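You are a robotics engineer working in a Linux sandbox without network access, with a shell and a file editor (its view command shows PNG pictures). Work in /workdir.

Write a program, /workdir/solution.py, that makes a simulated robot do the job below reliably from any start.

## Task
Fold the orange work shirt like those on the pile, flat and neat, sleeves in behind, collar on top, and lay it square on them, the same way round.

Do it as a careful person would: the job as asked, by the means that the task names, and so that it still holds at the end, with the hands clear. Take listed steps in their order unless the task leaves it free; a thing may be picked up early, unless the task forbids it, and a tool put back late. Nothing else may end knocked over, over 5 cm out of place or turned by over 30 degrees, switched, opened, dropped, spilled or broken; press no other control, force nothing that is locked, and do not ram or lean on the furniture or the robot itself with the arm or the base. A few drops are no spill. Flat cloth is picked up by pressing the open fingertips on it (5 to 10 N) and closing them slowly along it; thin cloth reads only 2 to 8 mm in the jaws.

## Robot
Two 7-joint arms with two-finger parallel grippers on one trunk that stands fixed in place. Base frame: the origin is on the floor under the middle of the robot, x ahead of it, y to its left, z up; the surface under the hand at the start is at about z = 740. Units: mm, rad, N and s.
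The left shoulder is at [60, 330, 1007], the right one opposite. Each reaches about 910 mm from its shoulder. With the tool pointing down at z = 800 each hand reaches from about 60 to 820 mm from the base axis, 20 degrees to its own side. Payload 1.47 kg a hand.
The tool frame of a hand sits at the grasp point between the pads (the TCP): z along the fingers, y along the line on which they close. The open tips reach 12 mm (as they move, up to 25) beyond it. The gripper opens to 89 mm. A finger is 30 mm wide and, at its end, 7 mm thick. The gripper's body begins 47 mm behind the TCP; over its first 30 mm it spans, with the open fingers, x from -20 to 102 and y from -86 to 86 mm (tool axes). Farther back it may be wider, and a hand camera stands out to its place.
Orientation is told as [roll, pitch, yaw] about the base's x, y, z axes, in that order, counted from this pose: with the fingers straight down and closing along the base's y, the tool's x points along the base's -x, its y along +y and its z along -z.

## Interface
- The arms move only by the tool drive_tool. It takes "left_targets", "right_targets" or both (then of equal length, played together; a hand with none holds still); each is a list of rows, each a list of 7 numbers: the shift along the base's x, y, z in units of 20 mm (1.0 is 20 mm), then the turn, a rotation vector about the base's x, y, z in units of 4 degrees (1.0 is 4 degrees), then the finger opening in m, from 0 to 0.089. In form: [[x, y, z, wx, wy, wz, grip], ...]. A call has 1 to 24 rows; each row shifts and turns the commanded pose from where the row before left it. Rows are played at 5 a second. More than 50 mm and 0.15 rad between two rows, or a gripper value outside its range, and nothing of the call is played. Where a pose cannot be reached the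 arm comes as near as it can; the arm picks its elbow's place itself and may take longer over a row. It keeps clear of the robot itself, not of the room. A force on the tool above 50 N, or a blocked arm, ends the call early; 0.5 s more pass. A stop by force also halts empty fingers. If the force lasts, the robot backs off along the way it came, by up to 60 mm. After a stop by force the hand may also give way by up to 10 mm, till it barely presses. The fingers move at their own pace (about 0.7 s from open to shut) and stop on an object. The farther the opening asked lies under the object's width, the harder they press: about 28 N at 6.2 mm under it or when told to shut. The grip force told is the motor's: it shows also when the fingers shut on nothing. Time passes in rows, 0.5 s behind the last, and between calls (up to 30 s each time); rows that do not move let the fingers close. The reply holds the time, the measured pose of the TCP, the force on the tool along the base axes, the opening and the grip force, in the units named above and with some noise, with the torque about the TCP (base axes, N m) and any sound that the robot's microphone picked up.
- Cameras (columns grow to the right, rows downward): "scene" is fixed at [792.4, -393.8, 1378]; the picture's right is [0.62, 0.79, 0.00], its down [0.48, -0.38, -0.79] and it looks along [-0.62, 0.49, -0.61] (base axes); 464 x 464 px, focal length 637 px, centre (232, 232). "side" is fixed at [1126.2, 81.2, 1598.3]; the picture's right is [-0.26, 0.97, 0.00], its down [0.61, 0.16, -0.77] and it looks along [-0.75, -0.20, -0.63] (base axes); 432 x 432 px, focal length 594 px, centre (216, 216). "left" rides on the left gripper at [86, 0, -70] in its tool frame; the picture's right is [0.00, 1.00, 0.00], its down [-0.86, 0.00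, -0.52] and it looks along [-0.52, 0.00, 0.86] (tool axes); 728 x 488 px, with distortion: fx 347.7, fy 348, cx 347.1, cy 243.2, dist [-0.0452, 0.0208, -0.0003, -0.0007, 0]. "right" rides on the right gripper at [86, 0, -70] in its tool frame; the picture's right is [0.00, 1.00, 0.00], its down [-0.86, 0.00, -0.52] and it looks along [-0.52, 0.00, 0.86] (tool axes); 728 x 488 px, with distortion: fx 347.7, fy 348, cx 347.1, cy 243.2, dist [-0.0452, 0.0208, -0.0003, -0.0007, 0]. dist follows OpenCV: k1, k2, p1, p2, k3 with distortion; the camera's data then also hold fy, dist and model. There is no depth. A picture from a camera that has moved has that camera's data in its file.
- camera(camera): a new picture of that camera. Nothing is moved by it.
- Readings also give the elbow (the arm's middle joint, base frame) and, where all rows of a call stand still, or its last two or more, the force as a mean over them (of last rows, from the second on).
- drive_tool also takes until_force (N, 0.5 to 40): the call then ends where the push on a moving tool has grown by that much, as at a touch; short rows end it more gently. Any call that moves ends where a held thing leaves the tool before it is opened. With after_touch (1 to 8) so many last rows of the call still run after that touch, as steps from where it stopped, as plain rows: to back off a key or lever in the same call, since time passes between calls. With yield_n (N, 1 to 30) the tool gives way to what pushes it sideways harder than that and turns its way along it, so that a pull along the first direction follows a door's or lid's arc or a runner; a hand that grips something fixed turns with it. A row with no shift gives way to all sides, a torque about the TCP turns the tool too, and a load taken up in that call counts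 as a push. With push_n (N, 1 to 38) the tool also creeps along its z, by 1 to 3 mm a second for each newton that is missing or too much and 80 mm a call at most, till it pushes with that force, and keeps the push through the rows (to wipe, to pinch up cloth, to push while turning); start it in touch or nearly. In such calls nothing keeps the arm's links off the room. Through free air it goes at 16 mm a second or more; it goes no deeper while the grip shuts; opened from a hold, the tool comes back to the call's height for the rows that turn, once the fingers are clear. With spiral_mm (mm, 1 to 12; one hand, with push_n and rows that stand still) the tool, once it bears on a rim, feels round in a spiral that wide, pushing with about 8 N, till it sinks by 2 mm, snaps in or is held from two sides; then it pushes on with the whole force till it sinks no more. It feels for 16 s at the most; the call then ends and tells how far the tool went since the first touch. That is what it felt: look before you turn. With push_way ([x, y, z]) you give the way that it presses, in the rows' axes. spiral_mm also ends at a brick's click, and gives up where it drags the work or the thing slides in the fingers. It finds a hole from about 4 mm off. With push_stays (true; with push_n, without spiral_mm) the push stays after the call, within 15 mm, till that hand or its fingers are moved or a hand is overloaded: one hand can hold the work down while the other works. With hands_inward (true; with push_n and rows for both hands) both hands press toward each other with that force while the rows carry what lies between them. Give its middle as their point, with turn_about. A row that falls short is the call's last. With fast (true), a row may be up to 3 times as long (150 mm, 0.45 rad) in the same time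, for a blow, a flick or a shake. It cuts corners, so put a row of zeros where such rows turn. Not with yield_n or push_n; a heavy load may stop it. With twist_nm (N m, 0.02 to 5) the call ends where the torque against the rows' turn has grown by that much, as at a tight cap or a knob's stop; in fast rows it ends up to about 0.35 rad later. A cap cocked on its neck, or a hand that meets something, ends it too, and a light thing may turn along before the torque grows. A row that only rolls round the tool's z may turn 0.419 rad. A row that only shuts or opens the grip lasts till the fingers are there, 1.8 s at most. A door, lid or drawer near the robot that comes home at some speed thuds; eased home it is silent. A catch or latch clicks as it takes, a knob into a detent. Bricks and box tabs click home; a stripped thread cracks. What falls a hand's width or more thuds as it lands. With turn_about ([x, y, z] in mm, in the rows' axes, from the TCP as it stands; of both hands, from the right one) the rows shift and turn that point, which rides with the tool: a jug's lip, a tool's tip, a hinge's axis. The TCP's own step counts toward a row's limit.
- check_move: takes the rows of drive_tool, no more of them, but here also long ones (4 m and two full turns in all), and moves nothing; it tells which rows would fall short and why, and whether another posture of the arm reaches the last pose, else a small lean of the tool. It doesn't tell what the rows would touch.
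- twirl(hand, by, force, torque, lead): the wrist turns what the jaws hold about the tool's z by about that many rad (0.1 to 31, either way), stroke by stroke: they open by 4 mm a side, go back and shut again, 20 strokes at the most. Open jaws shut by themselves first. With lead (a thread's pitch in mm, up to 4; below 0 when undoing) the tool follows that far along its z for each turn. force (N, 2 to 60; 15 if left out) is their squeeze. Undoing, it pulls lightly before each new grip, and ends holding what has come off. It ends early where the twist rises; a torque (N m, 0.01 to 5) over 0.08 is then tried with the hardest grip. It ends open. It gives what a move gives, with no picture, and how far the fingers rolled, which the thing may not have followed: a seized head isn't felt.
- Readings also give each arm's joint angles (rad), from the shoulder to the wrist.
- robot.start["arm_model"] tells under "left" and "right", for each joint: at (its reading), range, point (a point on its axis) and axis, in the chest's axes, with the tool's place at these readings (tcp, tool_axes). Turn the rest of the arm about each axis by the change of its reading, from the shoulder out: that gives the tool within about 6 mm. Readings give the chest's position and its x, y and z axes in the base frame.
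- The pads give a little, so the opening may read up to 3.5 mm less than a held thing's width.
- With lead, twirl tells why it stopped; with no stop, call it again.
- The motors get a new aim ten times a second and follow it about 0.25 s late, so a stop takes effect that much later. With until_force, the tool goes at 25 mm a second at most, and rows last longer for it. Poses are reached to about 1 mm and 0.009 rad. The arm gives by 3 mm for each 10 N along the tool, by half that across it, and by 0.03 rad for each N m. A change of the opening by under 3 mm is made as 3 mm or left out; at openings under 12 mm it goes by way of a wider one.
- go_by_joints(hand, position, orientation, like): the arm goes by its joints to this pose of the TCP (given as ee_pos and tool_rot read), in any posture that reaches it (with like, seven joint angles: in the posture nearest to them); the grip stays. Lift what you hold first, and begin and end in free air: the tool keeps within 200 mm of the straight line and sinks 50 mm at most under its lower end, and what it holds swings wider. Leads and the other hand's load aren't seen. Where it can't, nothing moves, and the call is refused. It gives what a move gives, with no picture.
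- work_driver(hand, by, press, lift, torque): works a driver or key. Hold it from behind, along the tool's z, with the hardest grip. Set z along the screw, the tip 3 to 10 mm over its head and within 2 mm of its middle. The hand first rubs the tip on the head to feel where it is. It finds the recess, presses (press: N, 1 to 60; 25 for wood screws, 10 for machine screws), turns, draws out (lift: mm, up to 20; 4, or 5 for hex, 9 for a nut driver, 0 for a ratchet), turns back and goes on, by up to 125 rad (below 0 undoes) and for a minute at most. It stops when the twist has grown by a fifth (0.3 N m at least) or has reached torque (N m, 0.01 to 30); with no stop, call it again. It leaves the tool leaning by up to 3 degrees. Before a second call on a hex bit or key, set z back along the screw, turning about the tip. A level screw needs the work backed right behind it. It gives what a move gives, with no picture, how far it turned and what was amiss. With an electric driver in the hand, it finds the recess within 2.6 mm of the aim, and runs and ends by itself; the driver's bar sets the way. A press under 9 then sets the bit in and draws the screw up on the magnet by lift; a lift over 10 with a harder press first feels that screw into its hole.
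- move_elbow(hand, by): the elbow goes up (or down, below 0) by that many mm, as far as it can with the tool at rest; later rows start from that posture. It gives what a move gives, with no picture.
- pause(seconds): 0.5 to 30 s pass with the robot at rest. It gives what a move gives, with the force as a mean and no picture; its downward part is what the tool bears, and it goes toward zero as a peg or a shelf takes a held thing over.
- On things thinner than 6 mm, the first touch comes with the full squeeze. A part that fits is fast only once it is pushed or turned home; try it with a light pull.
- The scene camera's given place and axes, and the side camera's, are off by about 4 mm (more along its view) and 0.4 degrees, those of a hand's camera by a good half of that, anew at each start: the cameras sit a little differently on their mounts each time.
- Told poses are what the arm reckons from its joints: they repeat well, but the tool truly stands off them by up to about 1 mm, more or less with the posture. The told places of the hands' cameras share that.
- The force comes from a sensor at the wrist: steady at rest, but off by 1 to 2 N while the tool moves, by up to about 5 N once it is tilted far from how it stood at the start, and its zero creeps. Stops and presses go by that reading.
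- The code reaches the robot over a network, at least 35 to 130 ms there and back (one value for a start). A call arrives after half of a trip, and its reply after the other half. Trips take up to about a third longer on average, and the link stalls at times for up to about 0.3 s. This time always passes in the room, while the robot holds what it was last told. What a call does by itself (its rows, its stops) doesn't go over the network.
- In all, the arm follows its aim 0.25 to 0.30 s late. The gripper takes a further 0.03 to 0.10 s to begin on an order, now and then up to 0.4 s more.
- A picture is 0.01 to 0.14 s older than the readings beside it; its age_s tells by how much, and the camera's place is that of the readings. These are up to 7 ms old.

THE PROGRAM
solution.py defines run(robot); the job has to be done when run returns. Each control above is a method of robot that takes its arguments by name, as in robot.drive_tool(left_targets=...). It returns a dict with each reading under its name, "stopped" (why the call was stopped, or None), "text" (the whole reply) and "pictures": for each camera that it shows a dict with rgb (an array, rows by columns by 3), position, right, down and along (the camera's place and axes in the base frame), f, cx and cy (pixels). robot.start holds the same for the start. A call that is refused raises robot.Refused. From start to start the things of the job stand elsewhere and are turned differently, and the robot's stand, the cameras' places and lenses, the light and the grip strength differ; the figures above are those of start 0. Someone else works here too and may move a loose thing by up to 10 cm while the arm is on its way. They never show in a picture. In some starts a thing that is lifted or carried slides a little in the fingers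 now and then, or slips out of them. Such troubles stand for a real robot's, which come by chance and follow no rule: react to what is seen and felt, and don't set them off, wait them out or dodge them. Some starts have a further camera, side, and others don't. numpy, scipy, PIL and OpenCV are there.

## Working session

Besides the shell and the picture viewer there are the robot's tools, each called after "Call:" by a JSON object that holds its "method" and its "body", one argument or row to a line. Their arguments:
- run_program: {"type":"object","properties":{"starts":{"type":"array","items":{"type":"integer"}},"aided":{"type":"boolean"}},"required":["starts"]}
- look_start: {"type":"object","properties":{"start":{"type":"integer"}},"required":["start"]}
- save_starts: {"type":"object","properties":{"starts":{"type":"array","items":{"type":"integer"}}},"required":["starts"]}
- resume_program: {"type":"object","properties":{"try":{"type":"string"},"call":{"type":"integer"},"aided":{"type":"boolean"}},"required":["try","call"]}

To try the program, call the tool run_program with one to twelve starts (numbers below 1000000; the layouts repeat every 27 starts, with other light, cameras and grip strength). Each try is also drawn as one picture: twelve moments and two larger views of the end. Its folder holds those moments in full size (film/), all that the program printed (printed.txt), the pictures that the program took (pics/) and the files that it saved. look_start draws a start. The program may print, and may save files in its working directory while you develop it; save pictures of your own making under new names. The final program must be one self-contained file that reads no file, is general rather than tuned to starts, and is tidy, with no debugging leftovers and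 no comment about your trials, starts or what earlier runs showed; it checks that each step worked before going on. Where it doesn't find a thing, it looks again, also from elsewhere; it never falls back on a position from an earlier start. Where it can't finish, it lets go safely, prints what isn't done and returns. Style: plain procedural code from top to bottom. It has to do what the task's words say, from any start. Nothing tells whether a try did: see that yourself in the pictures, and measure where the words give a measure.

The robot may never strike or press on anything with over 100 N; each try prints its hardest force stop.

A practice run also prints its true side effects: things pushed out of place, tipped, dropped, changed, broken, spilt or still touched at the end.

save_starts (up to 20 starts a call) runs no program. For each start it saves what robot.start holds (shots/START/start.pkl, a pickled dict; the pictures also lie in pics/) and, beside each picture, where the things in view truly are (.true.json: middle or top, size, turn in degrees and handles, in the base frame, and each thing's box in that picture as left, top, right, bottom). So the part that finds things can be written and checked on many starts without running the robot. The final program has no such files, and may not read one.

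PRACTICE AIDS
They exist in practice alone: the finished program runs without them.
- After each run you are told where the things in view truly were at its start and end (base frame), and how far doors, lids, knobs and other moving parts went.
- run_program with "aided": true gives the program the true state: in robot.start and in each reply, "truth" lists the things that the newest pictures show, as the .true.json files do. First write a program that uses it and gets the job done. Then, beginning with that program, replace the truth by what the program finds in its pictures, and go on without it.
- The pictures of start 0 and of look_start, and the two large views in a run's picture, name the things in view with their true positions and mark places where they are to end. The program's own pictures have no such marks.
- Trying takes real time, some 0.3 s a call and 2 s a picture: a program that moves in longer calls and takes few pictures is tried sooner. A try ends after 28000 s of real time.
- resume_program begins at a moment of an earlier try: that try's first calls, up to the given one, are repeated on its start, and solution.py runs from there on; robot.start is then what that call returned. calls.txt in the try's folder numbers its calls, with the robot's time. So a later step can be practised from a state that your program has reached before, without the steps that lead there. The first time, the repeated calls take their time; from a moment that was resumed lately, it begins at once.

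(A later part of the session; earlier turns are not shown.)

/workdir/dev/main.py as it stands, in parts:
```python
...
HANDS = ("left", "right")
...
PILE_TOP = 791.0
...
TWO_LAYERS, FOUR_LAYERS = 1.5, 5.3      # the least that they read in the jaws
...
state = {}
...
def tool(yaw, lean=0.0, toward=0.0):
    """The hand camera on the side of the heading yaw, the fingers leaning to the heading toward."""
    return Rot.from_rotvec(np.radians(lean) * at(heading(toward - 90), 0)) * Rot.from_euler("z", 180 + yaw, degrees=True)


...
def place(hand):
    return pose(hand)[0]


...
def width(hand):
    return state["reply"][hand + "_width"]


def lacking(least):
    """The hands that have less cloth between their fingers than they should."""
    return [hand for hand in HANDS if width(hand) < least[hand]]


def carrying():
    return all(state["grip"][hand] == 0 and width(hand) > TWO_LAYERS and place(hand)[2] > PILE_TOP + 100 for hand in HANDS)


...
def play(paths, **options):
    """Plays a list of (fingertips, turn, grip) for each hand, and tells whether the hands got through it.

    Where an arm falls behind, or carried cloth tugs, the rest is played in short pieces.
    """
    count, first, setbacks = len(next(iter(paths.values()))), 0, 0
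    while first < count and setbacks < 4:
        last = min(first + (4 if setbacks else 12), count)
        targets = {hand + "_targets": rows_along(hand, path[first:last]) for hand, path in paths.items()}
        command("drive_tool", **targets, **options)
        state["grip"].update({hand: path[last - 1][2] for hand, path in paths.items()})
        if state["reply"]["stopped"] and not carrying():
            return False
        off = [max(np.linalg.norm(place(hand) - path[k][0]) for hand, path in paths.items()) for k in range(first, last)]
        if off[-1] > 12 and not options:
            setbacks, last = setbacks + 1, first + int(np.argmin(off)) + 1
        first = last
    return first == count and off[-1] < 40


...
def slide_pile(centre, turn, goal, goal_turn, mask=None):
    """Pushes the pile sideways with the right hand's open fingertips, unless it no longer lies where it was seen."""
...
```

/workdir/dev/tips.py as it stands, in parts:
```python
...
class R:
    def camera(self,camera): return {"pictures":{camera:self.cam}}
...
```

```bash
cd /workdir && cat dev/wrap.py; echo ------; cat dev/t_stop4.py | head -60; echo -----; cat dev/t_push.py | head -60; echo ----; grep -l "held thing" runs/*/printed.txt | head -40; ls runs/076_start162023/film
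```

```text
# ---- development wrapper
import time as _time
_T0 = _time.time()


class _Log:
    def __init__(self, robot):
        self.r, self.start, self.Refused, self.n = robot, robot.start, robot.Refused, 0

    def __getattr__(self, name):
        def call(**kw):
            r = getattr(self.r, name)(**kw)
            self.n += 1
            if name != "camera":
                rows = len(kw.get("left_targets") or kw.get("right_targets") or [])
                print("#%d %s%d t=%.1f/%.0f" % (self.n, name[0], rows, r["time_s"], _time.time() - _T0),
                      *["%s%s F%s w%.1f g%.0f J%s" % (h[0], np.round(r[h + "_ee_pos"]).astype(int).tolist(), r[h + "_force"], r[h + "_width"], r[h + "_grip_force"], ",".join("%.1f" % j for j in r[h + "_joint angles"])) for h in HANDS
                        if name != "drive_tool" or h + "_targets" in kw], ("STOP " + r["stopped"][:90]) if r["stopped"] else "")
            else:
                for t in r.get("truth") or []:
                    key = (t["name"], str(t["centre"]))
                    if key not in state.setdefault("told", set()):
                        state["told"].add(key)
                        if "own_corners" in t:
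                            print("   truth own", np.array(t["own_corners"]).astype(int).tolist(), "neck", t.get("neck"), "top", t["top_z"], "corners", np.array(t["corners"]).astype(int).tolist())
                        elif t["centre"][2] > 780:
                            print("   truth pile", t["centre"], t["yaw"] + 90)
            return r
        return call


def _short(v):
    if isinstance(v, np.ndarray):
        return "mask" if v.ndim > 1 else v.round().astype(int).tolist()
        return {k: _short(x) for k, x in v.items()}
    if isinstance(v, (tuple, list)):
        return [_short(x) for x in v]
    return round(float(v), 1) if isinstance(v, (float, np.floating)) else v


def _traced(name):
    f = globals()[name]
    def g(*a, **k):
        out = f(*a, **k)
        print("  ", name, "->", _short(out))
        return out
    globals()[name] = g


for _n in ("find_pile", "find_shoulders", "measure_hem", "measure_half", "mismatch", "measure_folded", "pile_shift"):
    if _n in globals():
        _traced(_n)
_top_view, _run = top_view, run


def top_view(hands, z):
    out = _top_view(hands, z)
    state["views"] = state.get("views", 0) + 1
    cv2.imwrite("top_%02d.png" % state["views"], out[0][..., ::-1])
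    print("   view", state["views"], z)
    return out


def _resume(robot):
    s = robot.start
    state.update(robot=_Log(robot), reply=s, grip={h: 0.0 if s[h + "_width"] < 12 else min(OPEN, round(s[h + "_width"]) / 1000) for h in HANDS}, top=PILE_TOP, overhang=0)


def run(robot):
    import io, contextlib
    out = io.StringIO()
    try:
        with contextlib.redirect_stdout(out):
            _run(_Log(robot))
    finally:
        open("log.txt", "w").write(out.getvalue())
        print("".join(l for l in out.getvalue().splitlines(True) if "STOP" in l or "measure_" in l or "pile_shift" in l or l[0] not in "# "), end="")
------


def show():
    r = state["reply"]
    for h in HANDS:
        h == "left" and print(np.round(place(h)), np.round(r[h + "_joint angles"], 2).tolist(), r[h + "_elbow"], round(span()), r["time_s"])


def run(robot):
    _resume(robot)
    state["robot"] = robot
    state["reply"] = robot.move_elbow(hand="left", by=-50)
    print(state["reply"]["text"].splitlines()[-1])
    show()
    centre, turn, length = np.array([505., -228]), -0.8, 352.
    ahead, across = heading(turn - 1.5), heading(turn + 88.5)
    gap = span() - 2

    def over_pile(left, z, forward, lean, step):
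        near = centre + (22 - length / 2 + forward) * ahead + (left - 2) * across
        return {"left": holding("left", at(near, z), turn, lean, turn - 90),
                "right": holding("right", at(near + gap * ahead, z), turn), "step": step}
    legs = np.array([(270, 1292, 15, 10, 44), (167, 1237, 20, 25, 44), (27, 1148, 19, 40, 44), (-63, 1078, 16, 52, 40), (-153, 1042, 13, 60, 33), (-212, 1055, 10, 66, 22), (-78, 1018, 4, 50, 32), (120, 815, 1, 15, 22)], float)
    for a, b in zip(legs, legs[1:]):
        for s in (0.5, 1):
            ok = travel(over_pile(*(a + s * (b - a))))
            show()
            if not ok:
                robot.camera(camera="scene")
                return
-----


def push(centre, turn, side, yaw_off, lean, low, dist=150):
    out = -side * heading(turn + 90)
    def pushing(d, rise=0.0, step=25):
        touch = at(centre + (PILE_HALF_WIDTH - d) * out, TABLE + low + rise)
        hand = tool(turn + yaw_off, lean, turn + 90 * side)
        upright = -fingers(hand)[2]
        end = touch + 15 * at(upright * out, np.sqrt(max(0, 1 - upright ** 2)))
        return {"right": (end + (TIP - 13) * fingers(hand), hand, OPEN), "step": step}
    print("=== side", side, "yaw", yaw_off, "lean", lean, "low", low)
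    move(pushing(-35, 170, 44))
    move(pushing(-35))
    for d in range(0, dist + 1, 25):
        ok = travel(pushing(d))
        print("      want", (pushing(d)["right"][0] - place("right")).round(1), np.degrees((pose("right")[1] * pushing(d)["right"][1].inv()).as_rotvec()).round(1), state["reply"]["right_wrist_torque"])
        if not ok or abs(state["reply"]["right_force"][2]) > 15:
            break
    move({"right": (place("right") + at(25 * out, 8),)})
    move({"right": (place("right") + [0, 0, 170],)})


def run(robot):
    robot = _Log(robot)
    state.update(robot=robot, reply=robot.start, grip={hand: OPEN for hand in HANDS})
    get_ready()
    shirt, pile = find_both()
    centre = middle(pile) + [0, 25]
    for side, yaw, lean, low in ((-1, 90, 20, 4), (1, -90, 0, 4), (-1, -90, 45, 8), (1, -90, 0, 11), (-1, 90, 10, 4)):
        centre, turn, size, mask = find_pile(centre)
        push(centre, turn, side, yaw, lean, low)
        centre = centre + [0, side * 150]
----
runs/012_start0/printed.txt
runs/076_start162023/printed.txt
runs/076_start189022/printed.txt
00_0s.png
01_15s.png
02_31s.png
03_44s.png
04_59s.png
05_72s.png
06_91s.png
07_104s.png
08_118s.png
09_136s.png
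10_155s.png
11_168s.png
```

```bash
cd /workdir && grep -n "held thing" runs/012_start0/printed.txt | cut -c1-400; cat > dev/t_read.py <<'EOF'


def run(robot):
    print(robot.start["text"])
    print(robot.start["stopped"])
    robot.camera(camera="right")
    robot.camera(camera="scene")
    print(robot.pause(seconds=1)["text"])
EOF
cat dev/main.py dev/t_read.py > solution.py; ls runs/076_start162023/pics
```

```text
13:STOP stopped in row 1 (right hand): the held thing left the tool; the commanded pose is now the measured one
000_left.json
000_left.png
000_right.json
000_right.png
000_scene.json
000_scene.png
000_side.json
000_side.png
005_left.json
005_left.png
006_right.json
006_right.png
008_right.json
008_right.png
011_left.json
011_left.png
012_right.json
012_right.png
014_left.json
014_left.png
015_right.json
015_right.png
035_left.json
035_left.png
045_left.json
045_left.png
046_right.json
046_right.png
050_right.json
050_right.png
054_right.json
054_right.png
068_right.json
068_right.png
070_left.json
070_left.png
071_right.json
071_right.png
075_left.json
075_left.png
076_right.json
076_right.png
086_right.json
086_right.png
095_right.json
095_right.png
100_right.json
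100_right.png
```

Call:
{"method": "resume_program", "body": {
  "try": "076_start162023",
  "call": 85
}}

```text
start 162023: the program ran to its end; ended at 166 s after 3 calls; force stops 0; side effects: wear pile was pushed out of place; wear pile is still touched; wear pile is still touched; picture: runs/077_start162023/film.png
truly, at the start (base frame, mm): orange work shirt middle [508.0, -93.0, 759.0], its own corners (two of the hem, then the upper outer ends) [[370.0, 116.0, 742.0], [483.0, -316.0, 745.0], [639.0, -243.0, 741.0], [475.0, 105.0, 741.0]], the middle of its top edge [617.0, -85.0, 742.0], 37% lying open
truly, at the end (base frame, mm): orange work shirt middle [617.0, -382.0, 810.0], its own corners (two of the hem, then the upper outer ends) [[766.0, -370.0, 800.0], [738.0, -434.0, 802.0], [721.0, -338.0, 800.0], [645.0, -442.0, 808.0]], the middle of its top edge [792.0, -440.0, 800.0], 29% lying open; folded orange work shirt middle [631.0, -377.0, 749.0], turned -111.0 degrees; folded orange work shirt middle [637.0, -379.0, 769.0], turned -108.0 degrees; folded orange work shirt middle [627.0, -386.0, 789.0], turned -109.0 degrees
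time_s: 164.1
left_ee_pos: [450.3, 249.5, 1299.7]
left_tool_rot: [0.005, 0.539, -3.138]
left_force: [-0.2, 0.0, 0.3]
left_wrist_torque: [-0.03, 0.0, -0.02]
left_width: 32.4
left_grip_force: 0.0
left_joint angles: [0.281, -0.485, 0.003, 1.73, -0.143, 1.377, 0.278]
left_elbow: [-27.0, 354.9, 1290.9]
right_ee_pos: [600.7, -205.1, 761.2]
right_tool_rot: [0.005, -0.141, -1.922]
right_force: [-0.3, 4.0, 6.5]
right_wrist_torque: [0.04, -0.05, 0.05]
right_width: 90.0
right_grip_force: 2.6
right_joint angles: [0.194, 0.618, 0.08, 1.792, -0.225, 0.822, -0.799]
right_elbow: [267.9, -284.9, 1214.8]
right joints allow a turn about the tool's z of: [4.538, -2.618]
chest position: [0.1, 0.1, 1007.1]
chest axes: [[1.0, 0.0, 0.0], [0.0, 1.0, -0.0002], [0.0, 0.0002, 1.0]]
None
time_s: 165.9
left_ee_pos: [450.2, 249.6, 1299.7]
left_tool_rot: [0.005, 0.539, -3.136]
left_force: [-0.4, 0.1, 0.3]
left_mean force: [-0.34, 0.03, 0.32]
left_wrist_torque: [-0.05, -0.03, -0.03]
left_width: 32.4
left_grip_force: 0.1
left_joint angles: [0.281, -0.485, 0.003, 1.73, -0.143, 1.377, 0.278]
left_elbow: [-27.0, 354.9, 1290.9]
right_ee_pos: [600.6, -206.4, 761.1]
right_tool_rot: [0.0, -0.14, -1.918]
right_force: [-0.4, 3.4, 5.7]
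right_mean force: [-0.62, 3.52, 5.67]
right_wrist_torque: [0.06, -0.09, 0.02]
right_width: 90.0
right_grip_force: 2.7
right_joint angles: [0.188, 0.618, 0.082, 1.792, -0.223, 0.824, -0.808]
right_elbow: [268.0, -286.0, 1215.0]
chest position: [-0.0, 0.1, 1007.1]
chest axes: [[1.0, 0.0, 0.0001], [0.0, 1.0, -0.0001], [-0.0001, 0.0001, 1.0]]
```

```bash
cd /workdir && python3 - <<'EOF'
s = open('dev/main.py').read()
old = '''def carrying():
    return all(state["grip"][hand] == 0 and width(hand) > TWO_LAYERS and place(hand)[2] > PILE_TOP + 100 for hand in HANDS)
'''
new = '''def harmless(stop):
    """Whether a stopped move may go on: carried cloth has only tugged, or fingers have come free of what lies on the table."""
    if all(state["grip"][hand] == 0 and place(hand)[2] > PILE_TOP + 100 for hand in HANDS):
        return not lacking(dict.fromkeys(HANDS, TWO_LAYERS))
    return "left the tool" in stop
'''
assert old in s
s = s.replace(old, new)
old = '''        if state["reply"]["stopped"] and not carrying():
'''
new = '''        if state["reply"]["stopped"] and not harmless(state["reply"]["stopped"]):
'''
assert old in s
s = s.replace(old, new)
old = '''    Where an arm falls behind, or carried cloth tugs, the rest is played in short pieces.
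'''
new = '''    Where an arm falls behind, or after a harmless stop, the rest is played in short pieces.
'''
assert old in s
s = s.replace(old, new)
open('dev/main.py', 'w').write(s)
EOF
cp dev/main.py solution.py && diff dev/main_074.py solution.py; grep -n carrying solution.py; python3 -m pyflakes solution.py 2>/dev/null; python3 dev/fin2.py $(ls -d runs/076_* | grep -v -e 189022 -e 162023)
```

```text
135,136c135,139
< def carrying():
<     return all(state["grip"][hand] == 0 and width(hand) > TWO_LAYERS and place(hand)[2] > PILE_TOP + 100 for hand in HANDS)
---
> def harmless(stop):
>     """Whether a stopped move may go on: carried cloth has only tugged, or fingers have come free of what lies on the table."""
>     if all(state["grip"][hand] == 0 and place(hand)[2] > PILE_TOP + 100 for hand in HANDS):
>         return not lacking(dict.fromkeys(HANDS, TWO_LAYERS))
>     return "left the tool" in stop
154c157
<     Where an arm falls behind, or carried cloth tugs, the rest is played in short pieces.
---
>     Where an arm falls behind, or after a harmless stop, the rest is played in short pieces.
162c165
<         if state["reply"]["stopped"] and not carrying():
---
>         if state["reply"]["stopped"] and not harmless(state["reply"]["stopped"]):
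076_start162009  pile [355. 283.] shirt [369. 285.] end [370. 285.] beyond[near,right,far,left] [ 1. -3. 14.  6.] collar off -3 
076_start162015  pile [353. 280.] shirt [378. 277.] end [378. 278.] beyond[near,right,far,left] [ 7. -0. 18. -2.] collar off 3 
076_start162022  pile [355. 283.] shirt [371. 289.] end [373. 289.] beyond[near,right,far,left] [ 4.  2. 15.  6.] collar off -4 
076_start162025  pile [356. 282.] shirt [369. 286.] end [368. 286.] beyond[near,right,far,left] [ 1.  1. 12.  4.] collar off -2 
076_start189009  pile [353. 280.] shirt [365. 286.] end [365. 285.] beyond[near,right,far,left] [-3.  5. 14.  2.] collar off 1 
076_start189015  pile [352. 278.] shirt [369. 286.] end [371. 287.] beyond[near,right,far,left] [ 6.  4. 12.  4.] collar off 2 
076_start189023  pile [361. 284.] shirt [378. 289.] end [380. 288.] beyond[near,right,far,left] [ 1.  4. 16.  1.] collar off 2 
076_start189025  pile [355. 282.] shirt [368. 281.] end [368. 282.] beyond[near,right,far,left] [-6. -2. 18.  5.] collar off -3 
```

View /tmp/e.png

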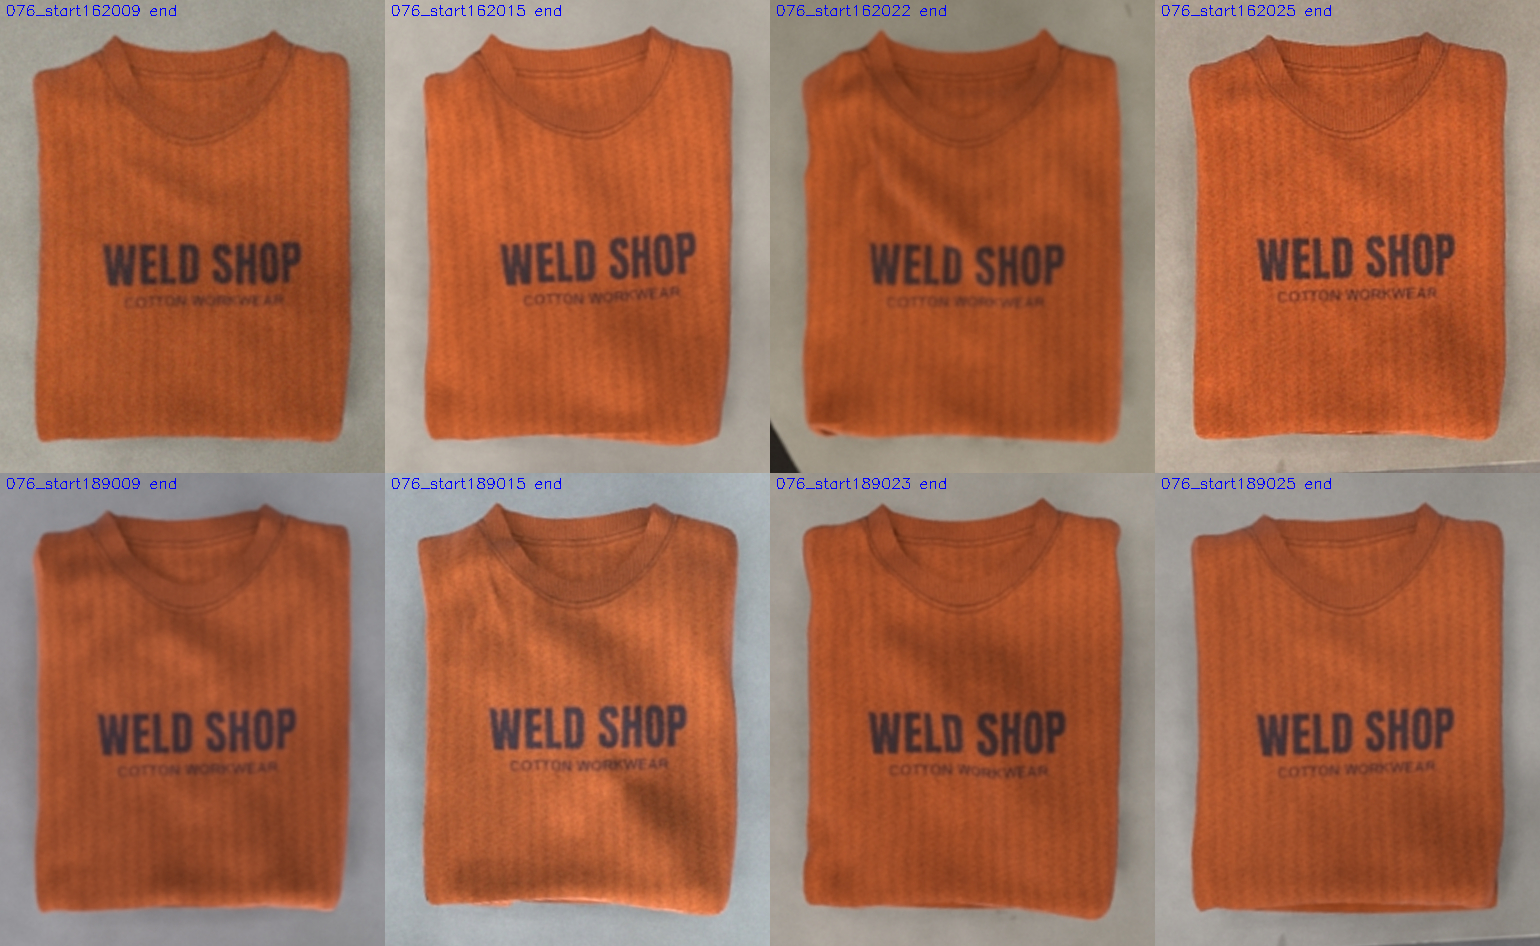

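```bash
cd /workdir && cp dev/main.py dev/main_078.py && cat > /tmp/mock.py <<'EOF'
import sys; sys.path.insert(0,'/workdir')
import numpy as np, solution as m
from scipy.spatial.transform import Rotation as Rot
class R:
    class Refused(Exception): pass
    def __init__(s, stop_call, stop_row, text):
        s.p={'left':np.array([450.,250,1300]),'right':np.array([500.,-300,1200])}
        s.r={h:m.tool(0,31) for h in m.HANDS}; s.n=0; s.stop=(stop_call,stop_row); s.text=text; s.low=[]
    def reply(s,st=None):
        d={'stopped':st}
        for h in m.HANDS:
            d.update({h+'_ee_pos':s.p[h].tolist(),h+'_tool_rot':s.r[h].as_euler('xyz').tolist(),h+'_width':89.,h+'_force':[0,4,6.5]})
        return d
    def drive_tool(s,right_targets,**o):
        s.n+=1
        for k,row in enumerate(right_targets):
            f=0.4 if (s.n,k)==s.stop else 1
            s.p['right']=s.p['right']+20*f*np.array(row[:3]); s.r['right']=Rot.from_rotvec(np.radians(4*f*np.array(row[3:6])))*s.r['right']
            if f<1: return s.reply(s.text)
        return s.reply()
def go(c,k,text):
    r=R(c,k,text); m.state.clear(); m.state.update(robot=r,reply=r.reply(),grip=dict.fromkeys(m.HANDS,m.OPEN))
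    try: m.slide_pile(np.array([560.,-228]),-8,np.array([636.,-608]),-6); return m.place('right'),r.n
    except m.Unfinished as e: return str(e),r.n
ref,n=go(-1,0,''); print(ref,n)
worst=0;fails=0
for c in range(1,n+1):
    for k in range(6):
        p,_=go(c,k,'stopped in row 1 (right hand): the held thing left the tool')
        if isinstance(p,str): fails+=1; print(c,k,p)
        else: worst=max(worst,np.linalg.norm(p-ref))
print('fails',fails,'worst end offset',worst)
print(go(6,0,'stopped: force above 50 N'))
EOF
python3 /tmp/mock.py; rm -rf __pycache__; python3 -c "
print([(s,s%27) for s in (216022,216023,243022,243023,216003,216007,216011,216016,216019,216026)])"
```

```text
[ 627.20208018 -425.53427379  904.20437969] 14
fails 0 worst end offset 409.325581057803
('a move failed: stopped: force above 50 N', 6)
[(216022, 22), (216023, 23), (243022, 22), (243023, 23), (216003, 3), (216007, 7), (216011, 11), (216016, 16), (216019, 19), (216026, 26)]
```

```bash
cd /workdir && cat >> /tmp/mock.py <<'EOF'
for c in range(1,n+1):
    print(c,[round(float(np.linalg.norm(go(c,k,'the held thing left the tool')[0]-ref))) for k in range(6)])
EOF
python3 /tmp/mock.py | tail -14; rm -rf __pycache__; cmp solution.py dev/main_078.py
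```

```text
1 [0, 0, 0, 0, 0, 0]
2 [0, 0, 0, 0, 0, 0]
3 [409, 409, 409, 0, 0, 0]
4 [0, 0, 0, 0, 0, 0]
5 [0, 0, 0, 0, 0, 0]
6 [0, 0, 0, 0, 0, 0]
7 [0, 0, 0, 0, 0, 0]
8 [0, 0, 0, 0, 0, 0]
9 [0, 0, 0, 0, 0, 0]
10 [0, 0, 0, 0, 0, 0]
11 [0, 0, 0, 0, 0, 0]
12 [0, 0, 0, 0, 0, 0]
13 [0, 0, 0, 0, 0, 0]
14 [0, 0, 0, 0, 0, 0]
```

Call:
{"method": "run_program", "body": {
  "starts": [162023,189022,216022,216023,243022,243023,216003,216007,216011,216016,216019,216026]
}}

```text
start 162023: the program ran to its end; ended at 183 s after 98 calls; force stops 0; side effects: none; picture: runs/078_start162023/film.png
truly, at the start (base frame, mm): orange work shirt middle [508.0, -93.0, 759.0], its own corners (two of the hem, then the upper outer ends) [[370.0, 116.0, 742.0], [483.0, -316.0, 745.0], [639.0, -243.0, 741.0], [475.0, 105.0, 741.0]], the middle of its top edge [617.0, -85.0, 742.0], 37% lying open
truly, at the end (base frame, mm): orange work shirt middle [671.0, -599.0, 811.0], its own corners (two of the hem, then the upper outer ends) [[798.0, -546.0, 800.0], [808.0, -615.0, 801.0], [735.0, -526.0, 800.0], [717.0, -640.0, 813.0]], the middle of its top edge [853.0, -567.0, 800.0], 28% lying open; folded orange work shirt middle [682.0, -593.0, 789.0], turned -83.0 degrees

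start 189022: the program ran to its end; ended at 175 s after 88 calls; force stops 0; side effects: none; picture: runs/078_start189022/film.png
truly, at the start (base frame, mm): orange work shirt middle [361.0, 6.0, 759.0], its own corners (two of the hem, then the upper outer ends) [[270.0, 239.0, 742.0], [291.0, -208.0, 745.0], [458.0, -168.0, 741.0], [370.0, 206.0, 741.0]], the middle of its top edge [470.0, -9.0, 742.0], 37% lying open; folded orange work shirt middle [546.0, -483.0, 789.0], turned -105.0 degrees; folded orange work shirt middle [557.0, -480.0, 769.0], turned -104.0 degrees; folded orange work shirt middle [549.0, -482.0, 749.0], turned -106.0 degrees
truly, at the end (base frame, mm): orange work shirt middle [530.0, -491.0, 810.0], its own corners (two of the hem, then the upper outer ends) [[665.0, -487.0, 800.0], [643.0, -548.0, 803.0], [615.0, -446.0, 800.0], [575.0, -525.0, 807.0]], the middle of its top edge [714.0, -530.0, 800.0], 29% lying open; folded orange work shirt middle [544.0, -490.0, 789.0], turned -104.0 degrees

start 216022: the program ran to its end; ended at 157 s after 87 calls; force stops 0; side effects: none; picture: runs/078_start216022/film.png
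truly, at the start (base frame, mm): orange work shirt middle [361.0, 6.0, 759.0], its own corners (two of the hem, then the upper outer ends) [[270.0, 239.0, 742.0], [291.0, -208.0, 745.0], [458.0, -168.0, 741.0], [370.0, 206.0, 741.0]], the middle of its top edge [470.0, -9.0, 742.0], 37% lying open; folded orange work shirt middle [546.0, -483.0, 789.0], turned -105.0 degrees; folded orange work shirt middle [557.0, -480.0, 769.0], turned -104.0 degrees
truly, at the end (base frame, mm): orange work shirt middle [539.0, -478.0, 809.0], its own corners (two of the hem, then the upper outer ends) [[686.0, -481.0, 800.0], [657.0, -537.0, 800.0], [618.0, -429.0, 800.0], [575.0, -533.0, 814.0]], the middle of its top edge [713.0, -527.0, 800.0], 29% lying open; folded orange work shirt middle [545.0, -480.0, 789.0], turned -104.0 degrees

start 216023: the program ran to its end; ended at 167 s after 93 calls; force stops 0; side effects: none; picture: runs/078_start216023/film.png
truly, at the start (base frame, mm): orange work shirt middle [508.0, -93.0, 759.0], its own corners (two of the hem, then the upper outer ends) [[370.0, 116.0, 742.0], [483.0, -316.0, 745.0], [639.0, -243.0, 741.0], [475.0, 105.0, 741.0]], the middle of its top edge [617.0, -85.0, 742.0], 37% lying open; folded orange work shirt middle [650.0, -602.0, 789.0], turned -97.0 degrees; folded orange work shirt middle [662.0, -604.0, 769.0], turned -96.0 degrees
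truly, at the end (base frame, mm): orange work shirt middle [635.0, -603.0, 810.0], its own corners (two of the hem, then the upper outer ends) [[774.0, -588.0, 800.0], [756.0, -643.0, 802.0], [713.0, -544.0, 800.0], [677.0, -649.0, 808.0]], the middle of its top edge [817.0, -627.0, 800.0], 28% lying open; folded orange work shirt middle [639.0, -607.0, 789.0], turned -97.0 degrees

start 243022: the program ran to its end; ended at 154 s after 87 calls; force stops 0; side effects: none; picture: runs/078_start243022/film.png
truly, at the start (base frame, mm): orange work shirt middle [361.0, 6.0, 759.0], its own corners (two of the hem, then the upper outer ends) [[270.0, 239.0, 742.0], [291.0, -208.0, 745.0], [458.0, -168.0, 741.0], [370.0, 206.0, 741.0]], the middle of its top edge [470.0, -9.0, 742.0], 37% lying open; folded orange work shirt middle [546.0, -483.0, 789.0], turned -105.0 degrees; folded orange work shirt middle [557.0, -480.0, 769.0], turned -104.0 degrees; folded orange work shirt middle [549.0, -482.0, 749.0], turned -106.0 degrees
truly, at the end (base frame, mm): orange work shirt middle [531.0, -484.0, 810.0], its own corners (two of the hem, then the upper outer ends) [[660.0, -485.0, 811.0], [634.0, -546.0, 804.0], [619.0, -445.0, 800.0], [563.0, -537.0, 814.0]], the middle of its top edge [719.0, -526.0, 801.0], 30% lying open; folded orange work shirt middle [544.0, -486.0, 789.0], turned -104.0 degrees

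start 243023: the program ran to its end; ended at 185 s after 96 calls; force stops 0; side effects: none; picture: runs/078_start243023/film.png
truly, at the start (base frame, mm): orange work shirt middle [508.0, -93.0, 759.0], its own corners (two of the hem, then the upper outer ends) [[370.0, 116.0, 742.0], [483.0, -316.0, 745.0], [639.0, -243.0, 741.0], [475.0, 105.0, 741.0]], the middle of its top edge [617.0, -85.0, 742.0], 37% lying open; folded orange work shirt middle [650.0, -602.0, 789.0], turned -97.0 degrees; folded orange work shirt middle [662.0, -604.0, 769.0], turned -96.0 degrees; folded orange work shirt middle [655.0, -609.0, 749.0], turned -99.0 degrees
truly, at the end (base frame, mm): orange work shirt middle [638.0, -604.0, 810.0], its own corners (two of the hem, then the upper outer ends) [[783.0, -580.0, 800.0], [761.0, -650.0, 803.0], [716.0, -549.0, 800.0], [678.0, -662.0, 808.0]], the middle of its top edge [821.0, -622.0, 800.0], 29% lying open; folded orange work shirt middle [646.0, -604.0, 789.0], turned -97.0 degrees

start 216003: the program ran to its end; ended at 155 s after 89 calls; force stops 0; side effects: none; picture: runs/078_start216003/film.png
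truly, at the start (base frame, mm): orange work shirt middle [433.0, 113.0, 759.0], its own corners (two of the hem, then the upper outer ends) [[395.0, 360.0, 742.0], [317.0, -80.0, 745.0], [489.0, -78.0, 741.0], [485.0, 306.0, 741.0]], the middle of its top edge [535.0, 74.0, 742.0], 37% lying open
truly, at the end (base frame, mm): orange work shirt middle [506.0, -449.0, 810.0], its own corners (two of the hem, then the upper outer ends) [[631.0, -370.0, 800.0], [603.0, -437.0, 805.0], [571.0, -365.0, 800.0], [554.0, -481.0, 808.0]], the middle of its top edge [691.0, -398.0, 800.0], 29% lying open; folded orange work shirt middle [527.0, -440.0, 789.0], turned -77.0 degrees

start 216007: the program ran to its end; ended at 164 s after 92 calls; force stops 0; side effects: none; picture: runs/078_start216007/film.png
truly, at the start (base frame, mm): orange work shirt middle [491.0, -19.0, 759.0], its own corners (two of the hem, then the upper outer ends) [[394.0, 212.0, 742.0], [425.0, -234.0, 745.0], [592.0, -190.0, 741.0], [495.0, 181.0, 741.0]], the middle of its top edge [600.0, -32.0, 742.0], 37% lying open; folded orange work shirt middle [459.0, -523.0, 789.0], turned -94.0 degrees; folded orange work shirt middle [472.0, -521.0, 769.0], turned -93.0 degrees; folded orange work shirt middle [465.0, -530.0, 749.0], turned -95.0 degrees
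truly, at the end (base frame, mm): orange work shirt middle [444.0, -527.0, 810.0], its own corners (two of the hem, then the upper outer ends) [[586.0, -476.0, 800.0], [562.0, -533.0, 804.0], [538.0, -459.0, 800.0], [471.0, -564.0, 808.0]], the middle of its top edge [629.0, -531.0, 800.0], 29% lying open; folded orange work shirt middle [455.0, -528.0, 789.0], turned -93.0 degrees

start 216011: the program ran to its end; ended at 164 s after 91 calls; force stops 0; side effects: none; picture: runs/078_start216011/film.png
truly, at the start (base frame, mm): orange work shirt middle [518.0, 26.0, 759.0], its own corners (two of the hem, then the upper outer ends) [[509.0, 275.0, 742.0], [381.0, -153.0, 745.0], [553.0, -170.0, 741.0], [593.0, 212.0, 741.0]], the middle of its top edge [616.0, -25.0, 742.0], 37% lying open; folded orange work shirt middle [510.0, -561.0, 789.0], turned -74.0 degrees
truly, at the end (base frame, mm): orange work shirt middle [505.0, -572.0, 809.0], its own corners (two of the hem, then the upper outer ends) [[621.0, -478.0, 800.0], [631.0, -559.0, 803.0], [552.0, -487.0, 800.0], [559.0, -572.0, 808.0]], the middle of its top edge [682.0, -503.0, 800.0], 30% lying open

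start 216016: the program ran to its end; ended at 169 s after 92 calls; force stops 0; side effects: none; picture: runs/078_start216016/film.png
truly, at the start (base frame, mm): orange work shirt middle [446.0, 63.0, 759.0], its own corners (two of the hem, then the upper outer ends) [[347.0, 292.0, 742.0], [382.0, -153.0, 745.0], [549.0, -108.0, 741.0], [448.0, 263.0, 741.0]], the middle of its top edge [555.0, 51.0, 742.0], 37% lying open; folded orange work shirt middle [484.0, -460.0, 789.0], turned -94.0 degrees; folded orange work shirt middle [497.0, -458.0, 769.0], turned -93.0 degrees; folded orange work shirt middle [490.0, -467.0, 749.0], turned -96.0 degrees
truly, at the end (base frame, mm): orange work shirt middle [473.0, -463.0, 810.0], its own corners (two of the hem, then the upper outer ends) [[598.0, -447.0, 800.0], [599.0, -519.0, 804.0], [542.0, -405.0, 800.0], [516.0, -507.0, 806.0]], the middle of its top edge [660.0, -472.0, 800.0], 29% lying open; folded orange work shirt middle [483.0, -462.0, 789.0], turned -94.0 degrees

start 216019: the program ran to its end; ended at 163 s after 90 calls; force stops 0; side effects: none; picture: runs/078_start216019/film.png
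truly, at the start (base frame, mm): orange work shirt middle [386.0, -1.0, 759.0], its own corners (two of the hem, then the upper outer ends) [[270.0, 221.0, 742.0], [339.0, -221.0, 745.0], [501.0, -163.0, 741.0], [373.0, 199.0, 741.0]], the middle of its top edge [496.0, -5.0, 742.0], 37% lying open; folded orange work shirt middle [530.0, -524.0, 789.0], turned -99.0 degrees
truly, at the end (base frame, mm): orange work shirt middle [525.0, -531.0, 810.0], its own corners (two of the hem, then the upper outer ends) [[663.0, -501.0, 800.0], [648.0, -559.0, 803.0], [616.0, -466.0, 800.0], [572.0, -576.0, 808.0]], the middle of its top edge [710.0, -556.0, 801.0], 29% lying open; folded orange work shirt middle [537.0, -531.0, 789.0], turned -98.0 degrees

start 216026: the program ran to its end; ended at 164 s after 89 calls; force stops 0; side effects: none; picture: runs/078_start216026/film.png
truly, at the start (base frame, mm): orange work shirt middle [466.0, 96.0, 759.0], its own corners (two of the hem, then the upper outer ends) [[390.0, 334.0, 742.0], [382.0, -113.0, 745.0], [552.0, -84.0, 741.0], [488.0, 295.0, 741.0]], the middle of its top edge [573.0, 74.0, 742.0], 37% lying open
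truly, at the end (base frame, mm): orange work shirt middle [603.0, -436.0, 809.0], its own corners (two of the hem, then the upper outer ends) [[714.0, -367.0, 800.0], [743.0, -422.0, 802.0], [664.0, -347.0, 800.0], [642.0, -458.0, 807.0]], the middle of its top edge [779.0, -375.0, 800.0], 29% lying open; folded orange work shirt middle [606.0, -435.0, 789.0], turned -73.0 degrees
```

```bash
cd /workdir && python3 dev/fin2.py runs/078_*; cat runs/078_*/printed.txt | wc -c
```

```text
078_start162023  pile [352. 278.] shirt [368. 285.] end [366. 286.] beyond[near,right,far,left] [ 0.  5. 15.  4.] collar off 7 
078_start189022  pile [354. 282.] shirt [373. 287.] end [375. 286.] beyond[near,right,far,left] [ 7.  6. 13. -1.] collar off 3 
078_start216003  pile [355. 282.] shirt [386. 283.] end [385. 283.] beyond[near,right,far,left] [17.  4. 14. -2.] collar off 2 
078_start216007  pile [350. 277.] shirt [368. 281.] end [367. 281.] beyond[near,right,far,left] [ 3.  1. 16.  2.] collar off 5 
078_start216011  pile [356. 280.] shirt [376. 289.] end [378. 290.] beyond[near,right,far,left] [ 8.  6. 12.  4.] collar off 3 
078_start216016  pile [355. 282.] shirt [369. 290.] end [370. 291.] beyond[near,right,far,left] [ 1.  3. 14.  5.] collar off -3 
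078_start216019  pile [354. 281.] shirt [375. 285.] end [376. 285.] beyond[near,right,far,left] [ 7. -0. 14.  4.] collar off -4 
078_start216022  pile [355. 283.] shirt [366. 285.] end [367. 285.] beyond[near,right,far,left] [-2. -0. 12.  2.] collar off -4 
078_start216023  pile [357. 281.] shirt [369. 286.] end [373. 285.] beyond[near,right,far,left] [-5. -1. 17.  7.] collar off -5 
078_start216026  pile [357. 284.] shirt [369. 290.] end [369. 291.] beyond[near,right,far,left] [-2.  2. 16.  5.] collar off 4 
078_start243022  pile [356. 283.] shirt [372. 289.] end [375. 289.] beyond[near,right,far,left] [ 3.  3. 13.  4.] collar off 4 
078_start243023  pile [350. 277.] shirt [363. 287.] end [365. 286.] beyond[near,right,far,left] [-3.  4. 15.  6.] collar off 4 
0
```

View /tmp/e.png

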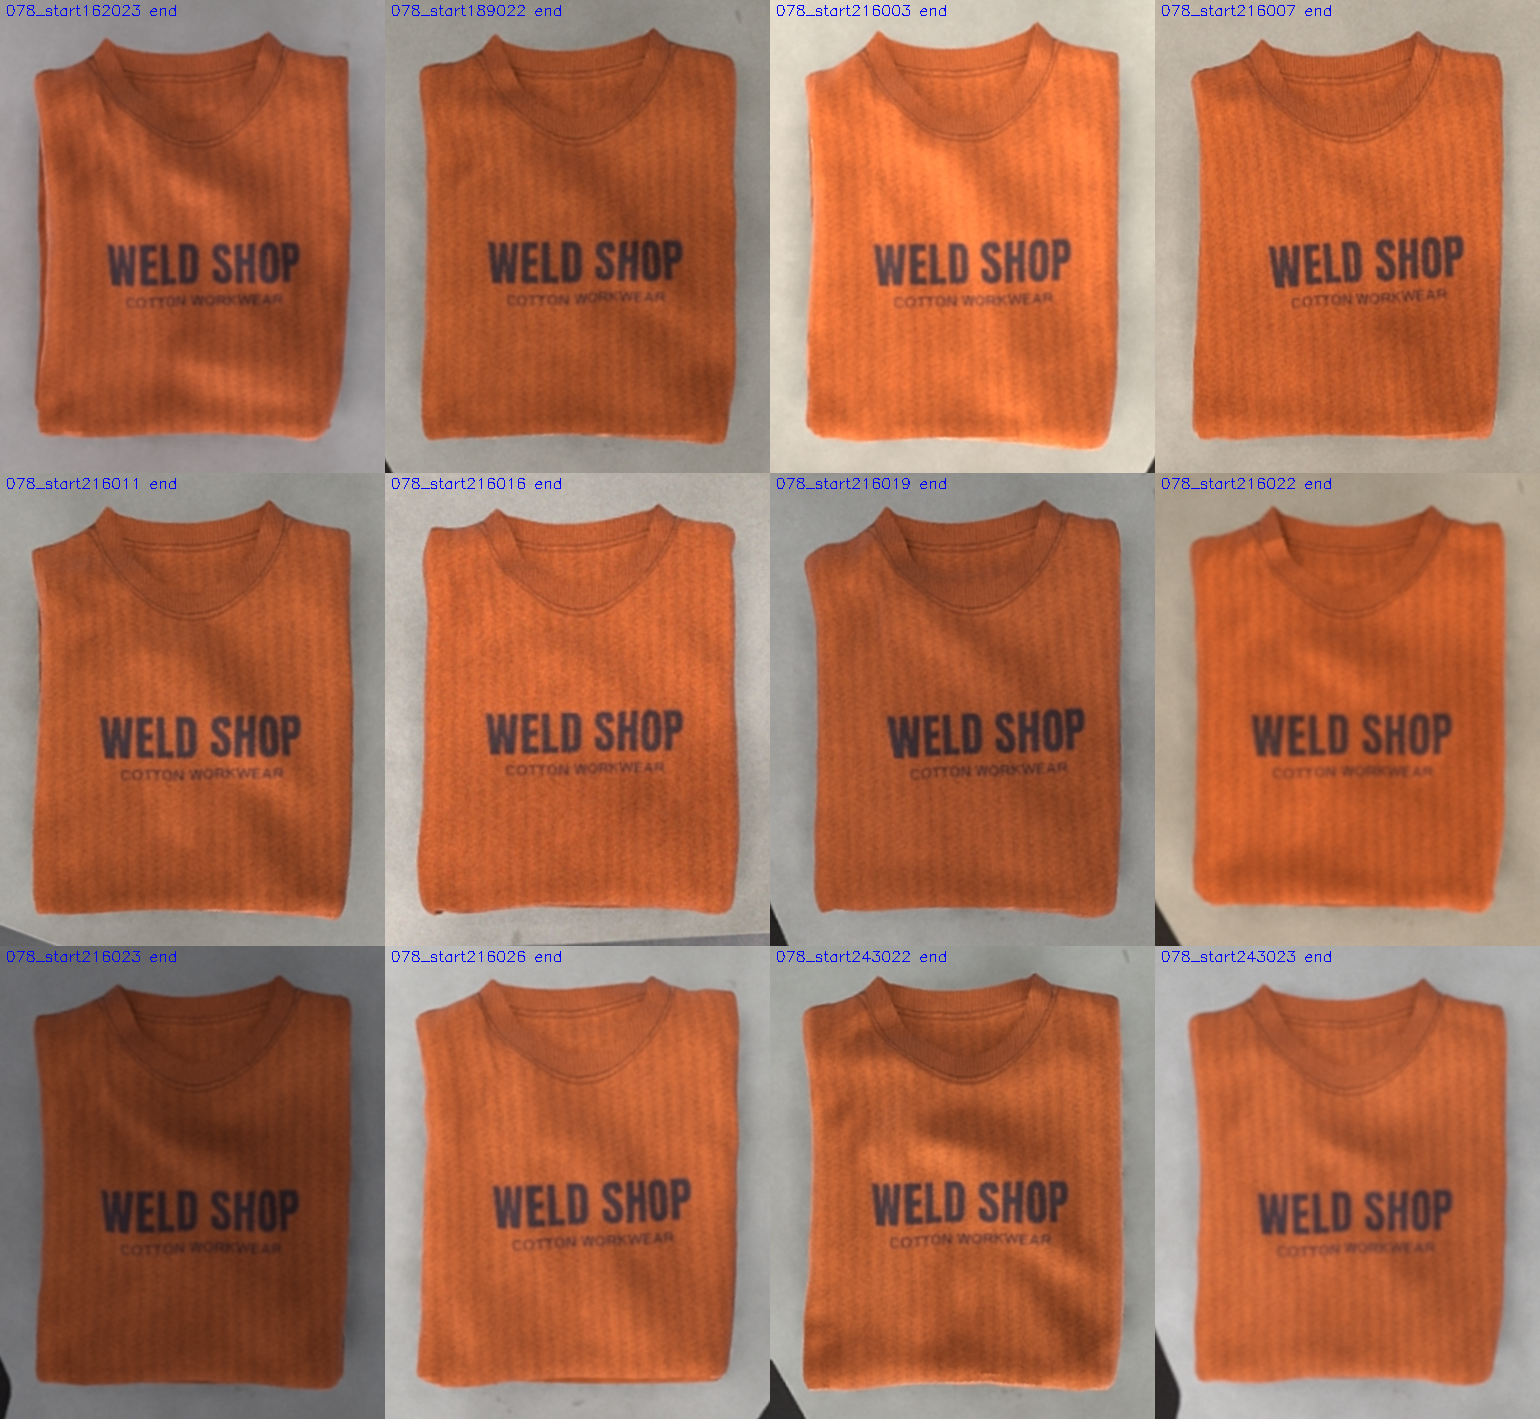

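View /workdir/runs/078_start162023/film.png

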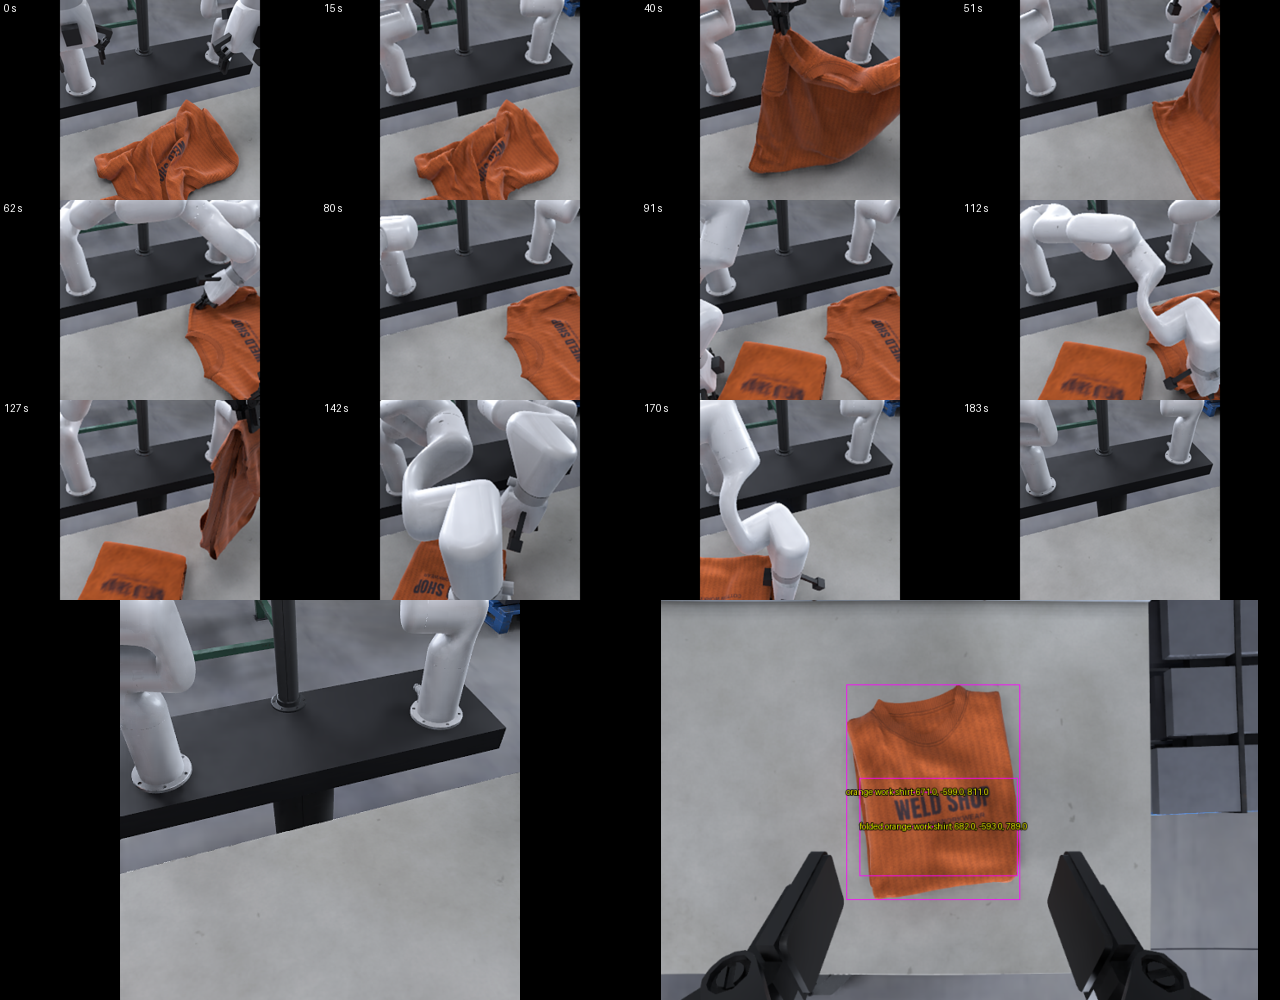

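```bash
cd /workdir && ls runs | grep -cE "start(2970[0-2][0-9])$"; ls runs | grep -E "start(216022|216023|243022|243023|216003|216007|216011|216016|216019|216026)$"; cmp solution.py dev/main_078.py && echo same
```

```text
0
078_start216003
078_start216007
078_start216011
078_start216016
078_start216019
078_start216022
078_start216023
078_start216026
078_start243022
078_start243023
same
```

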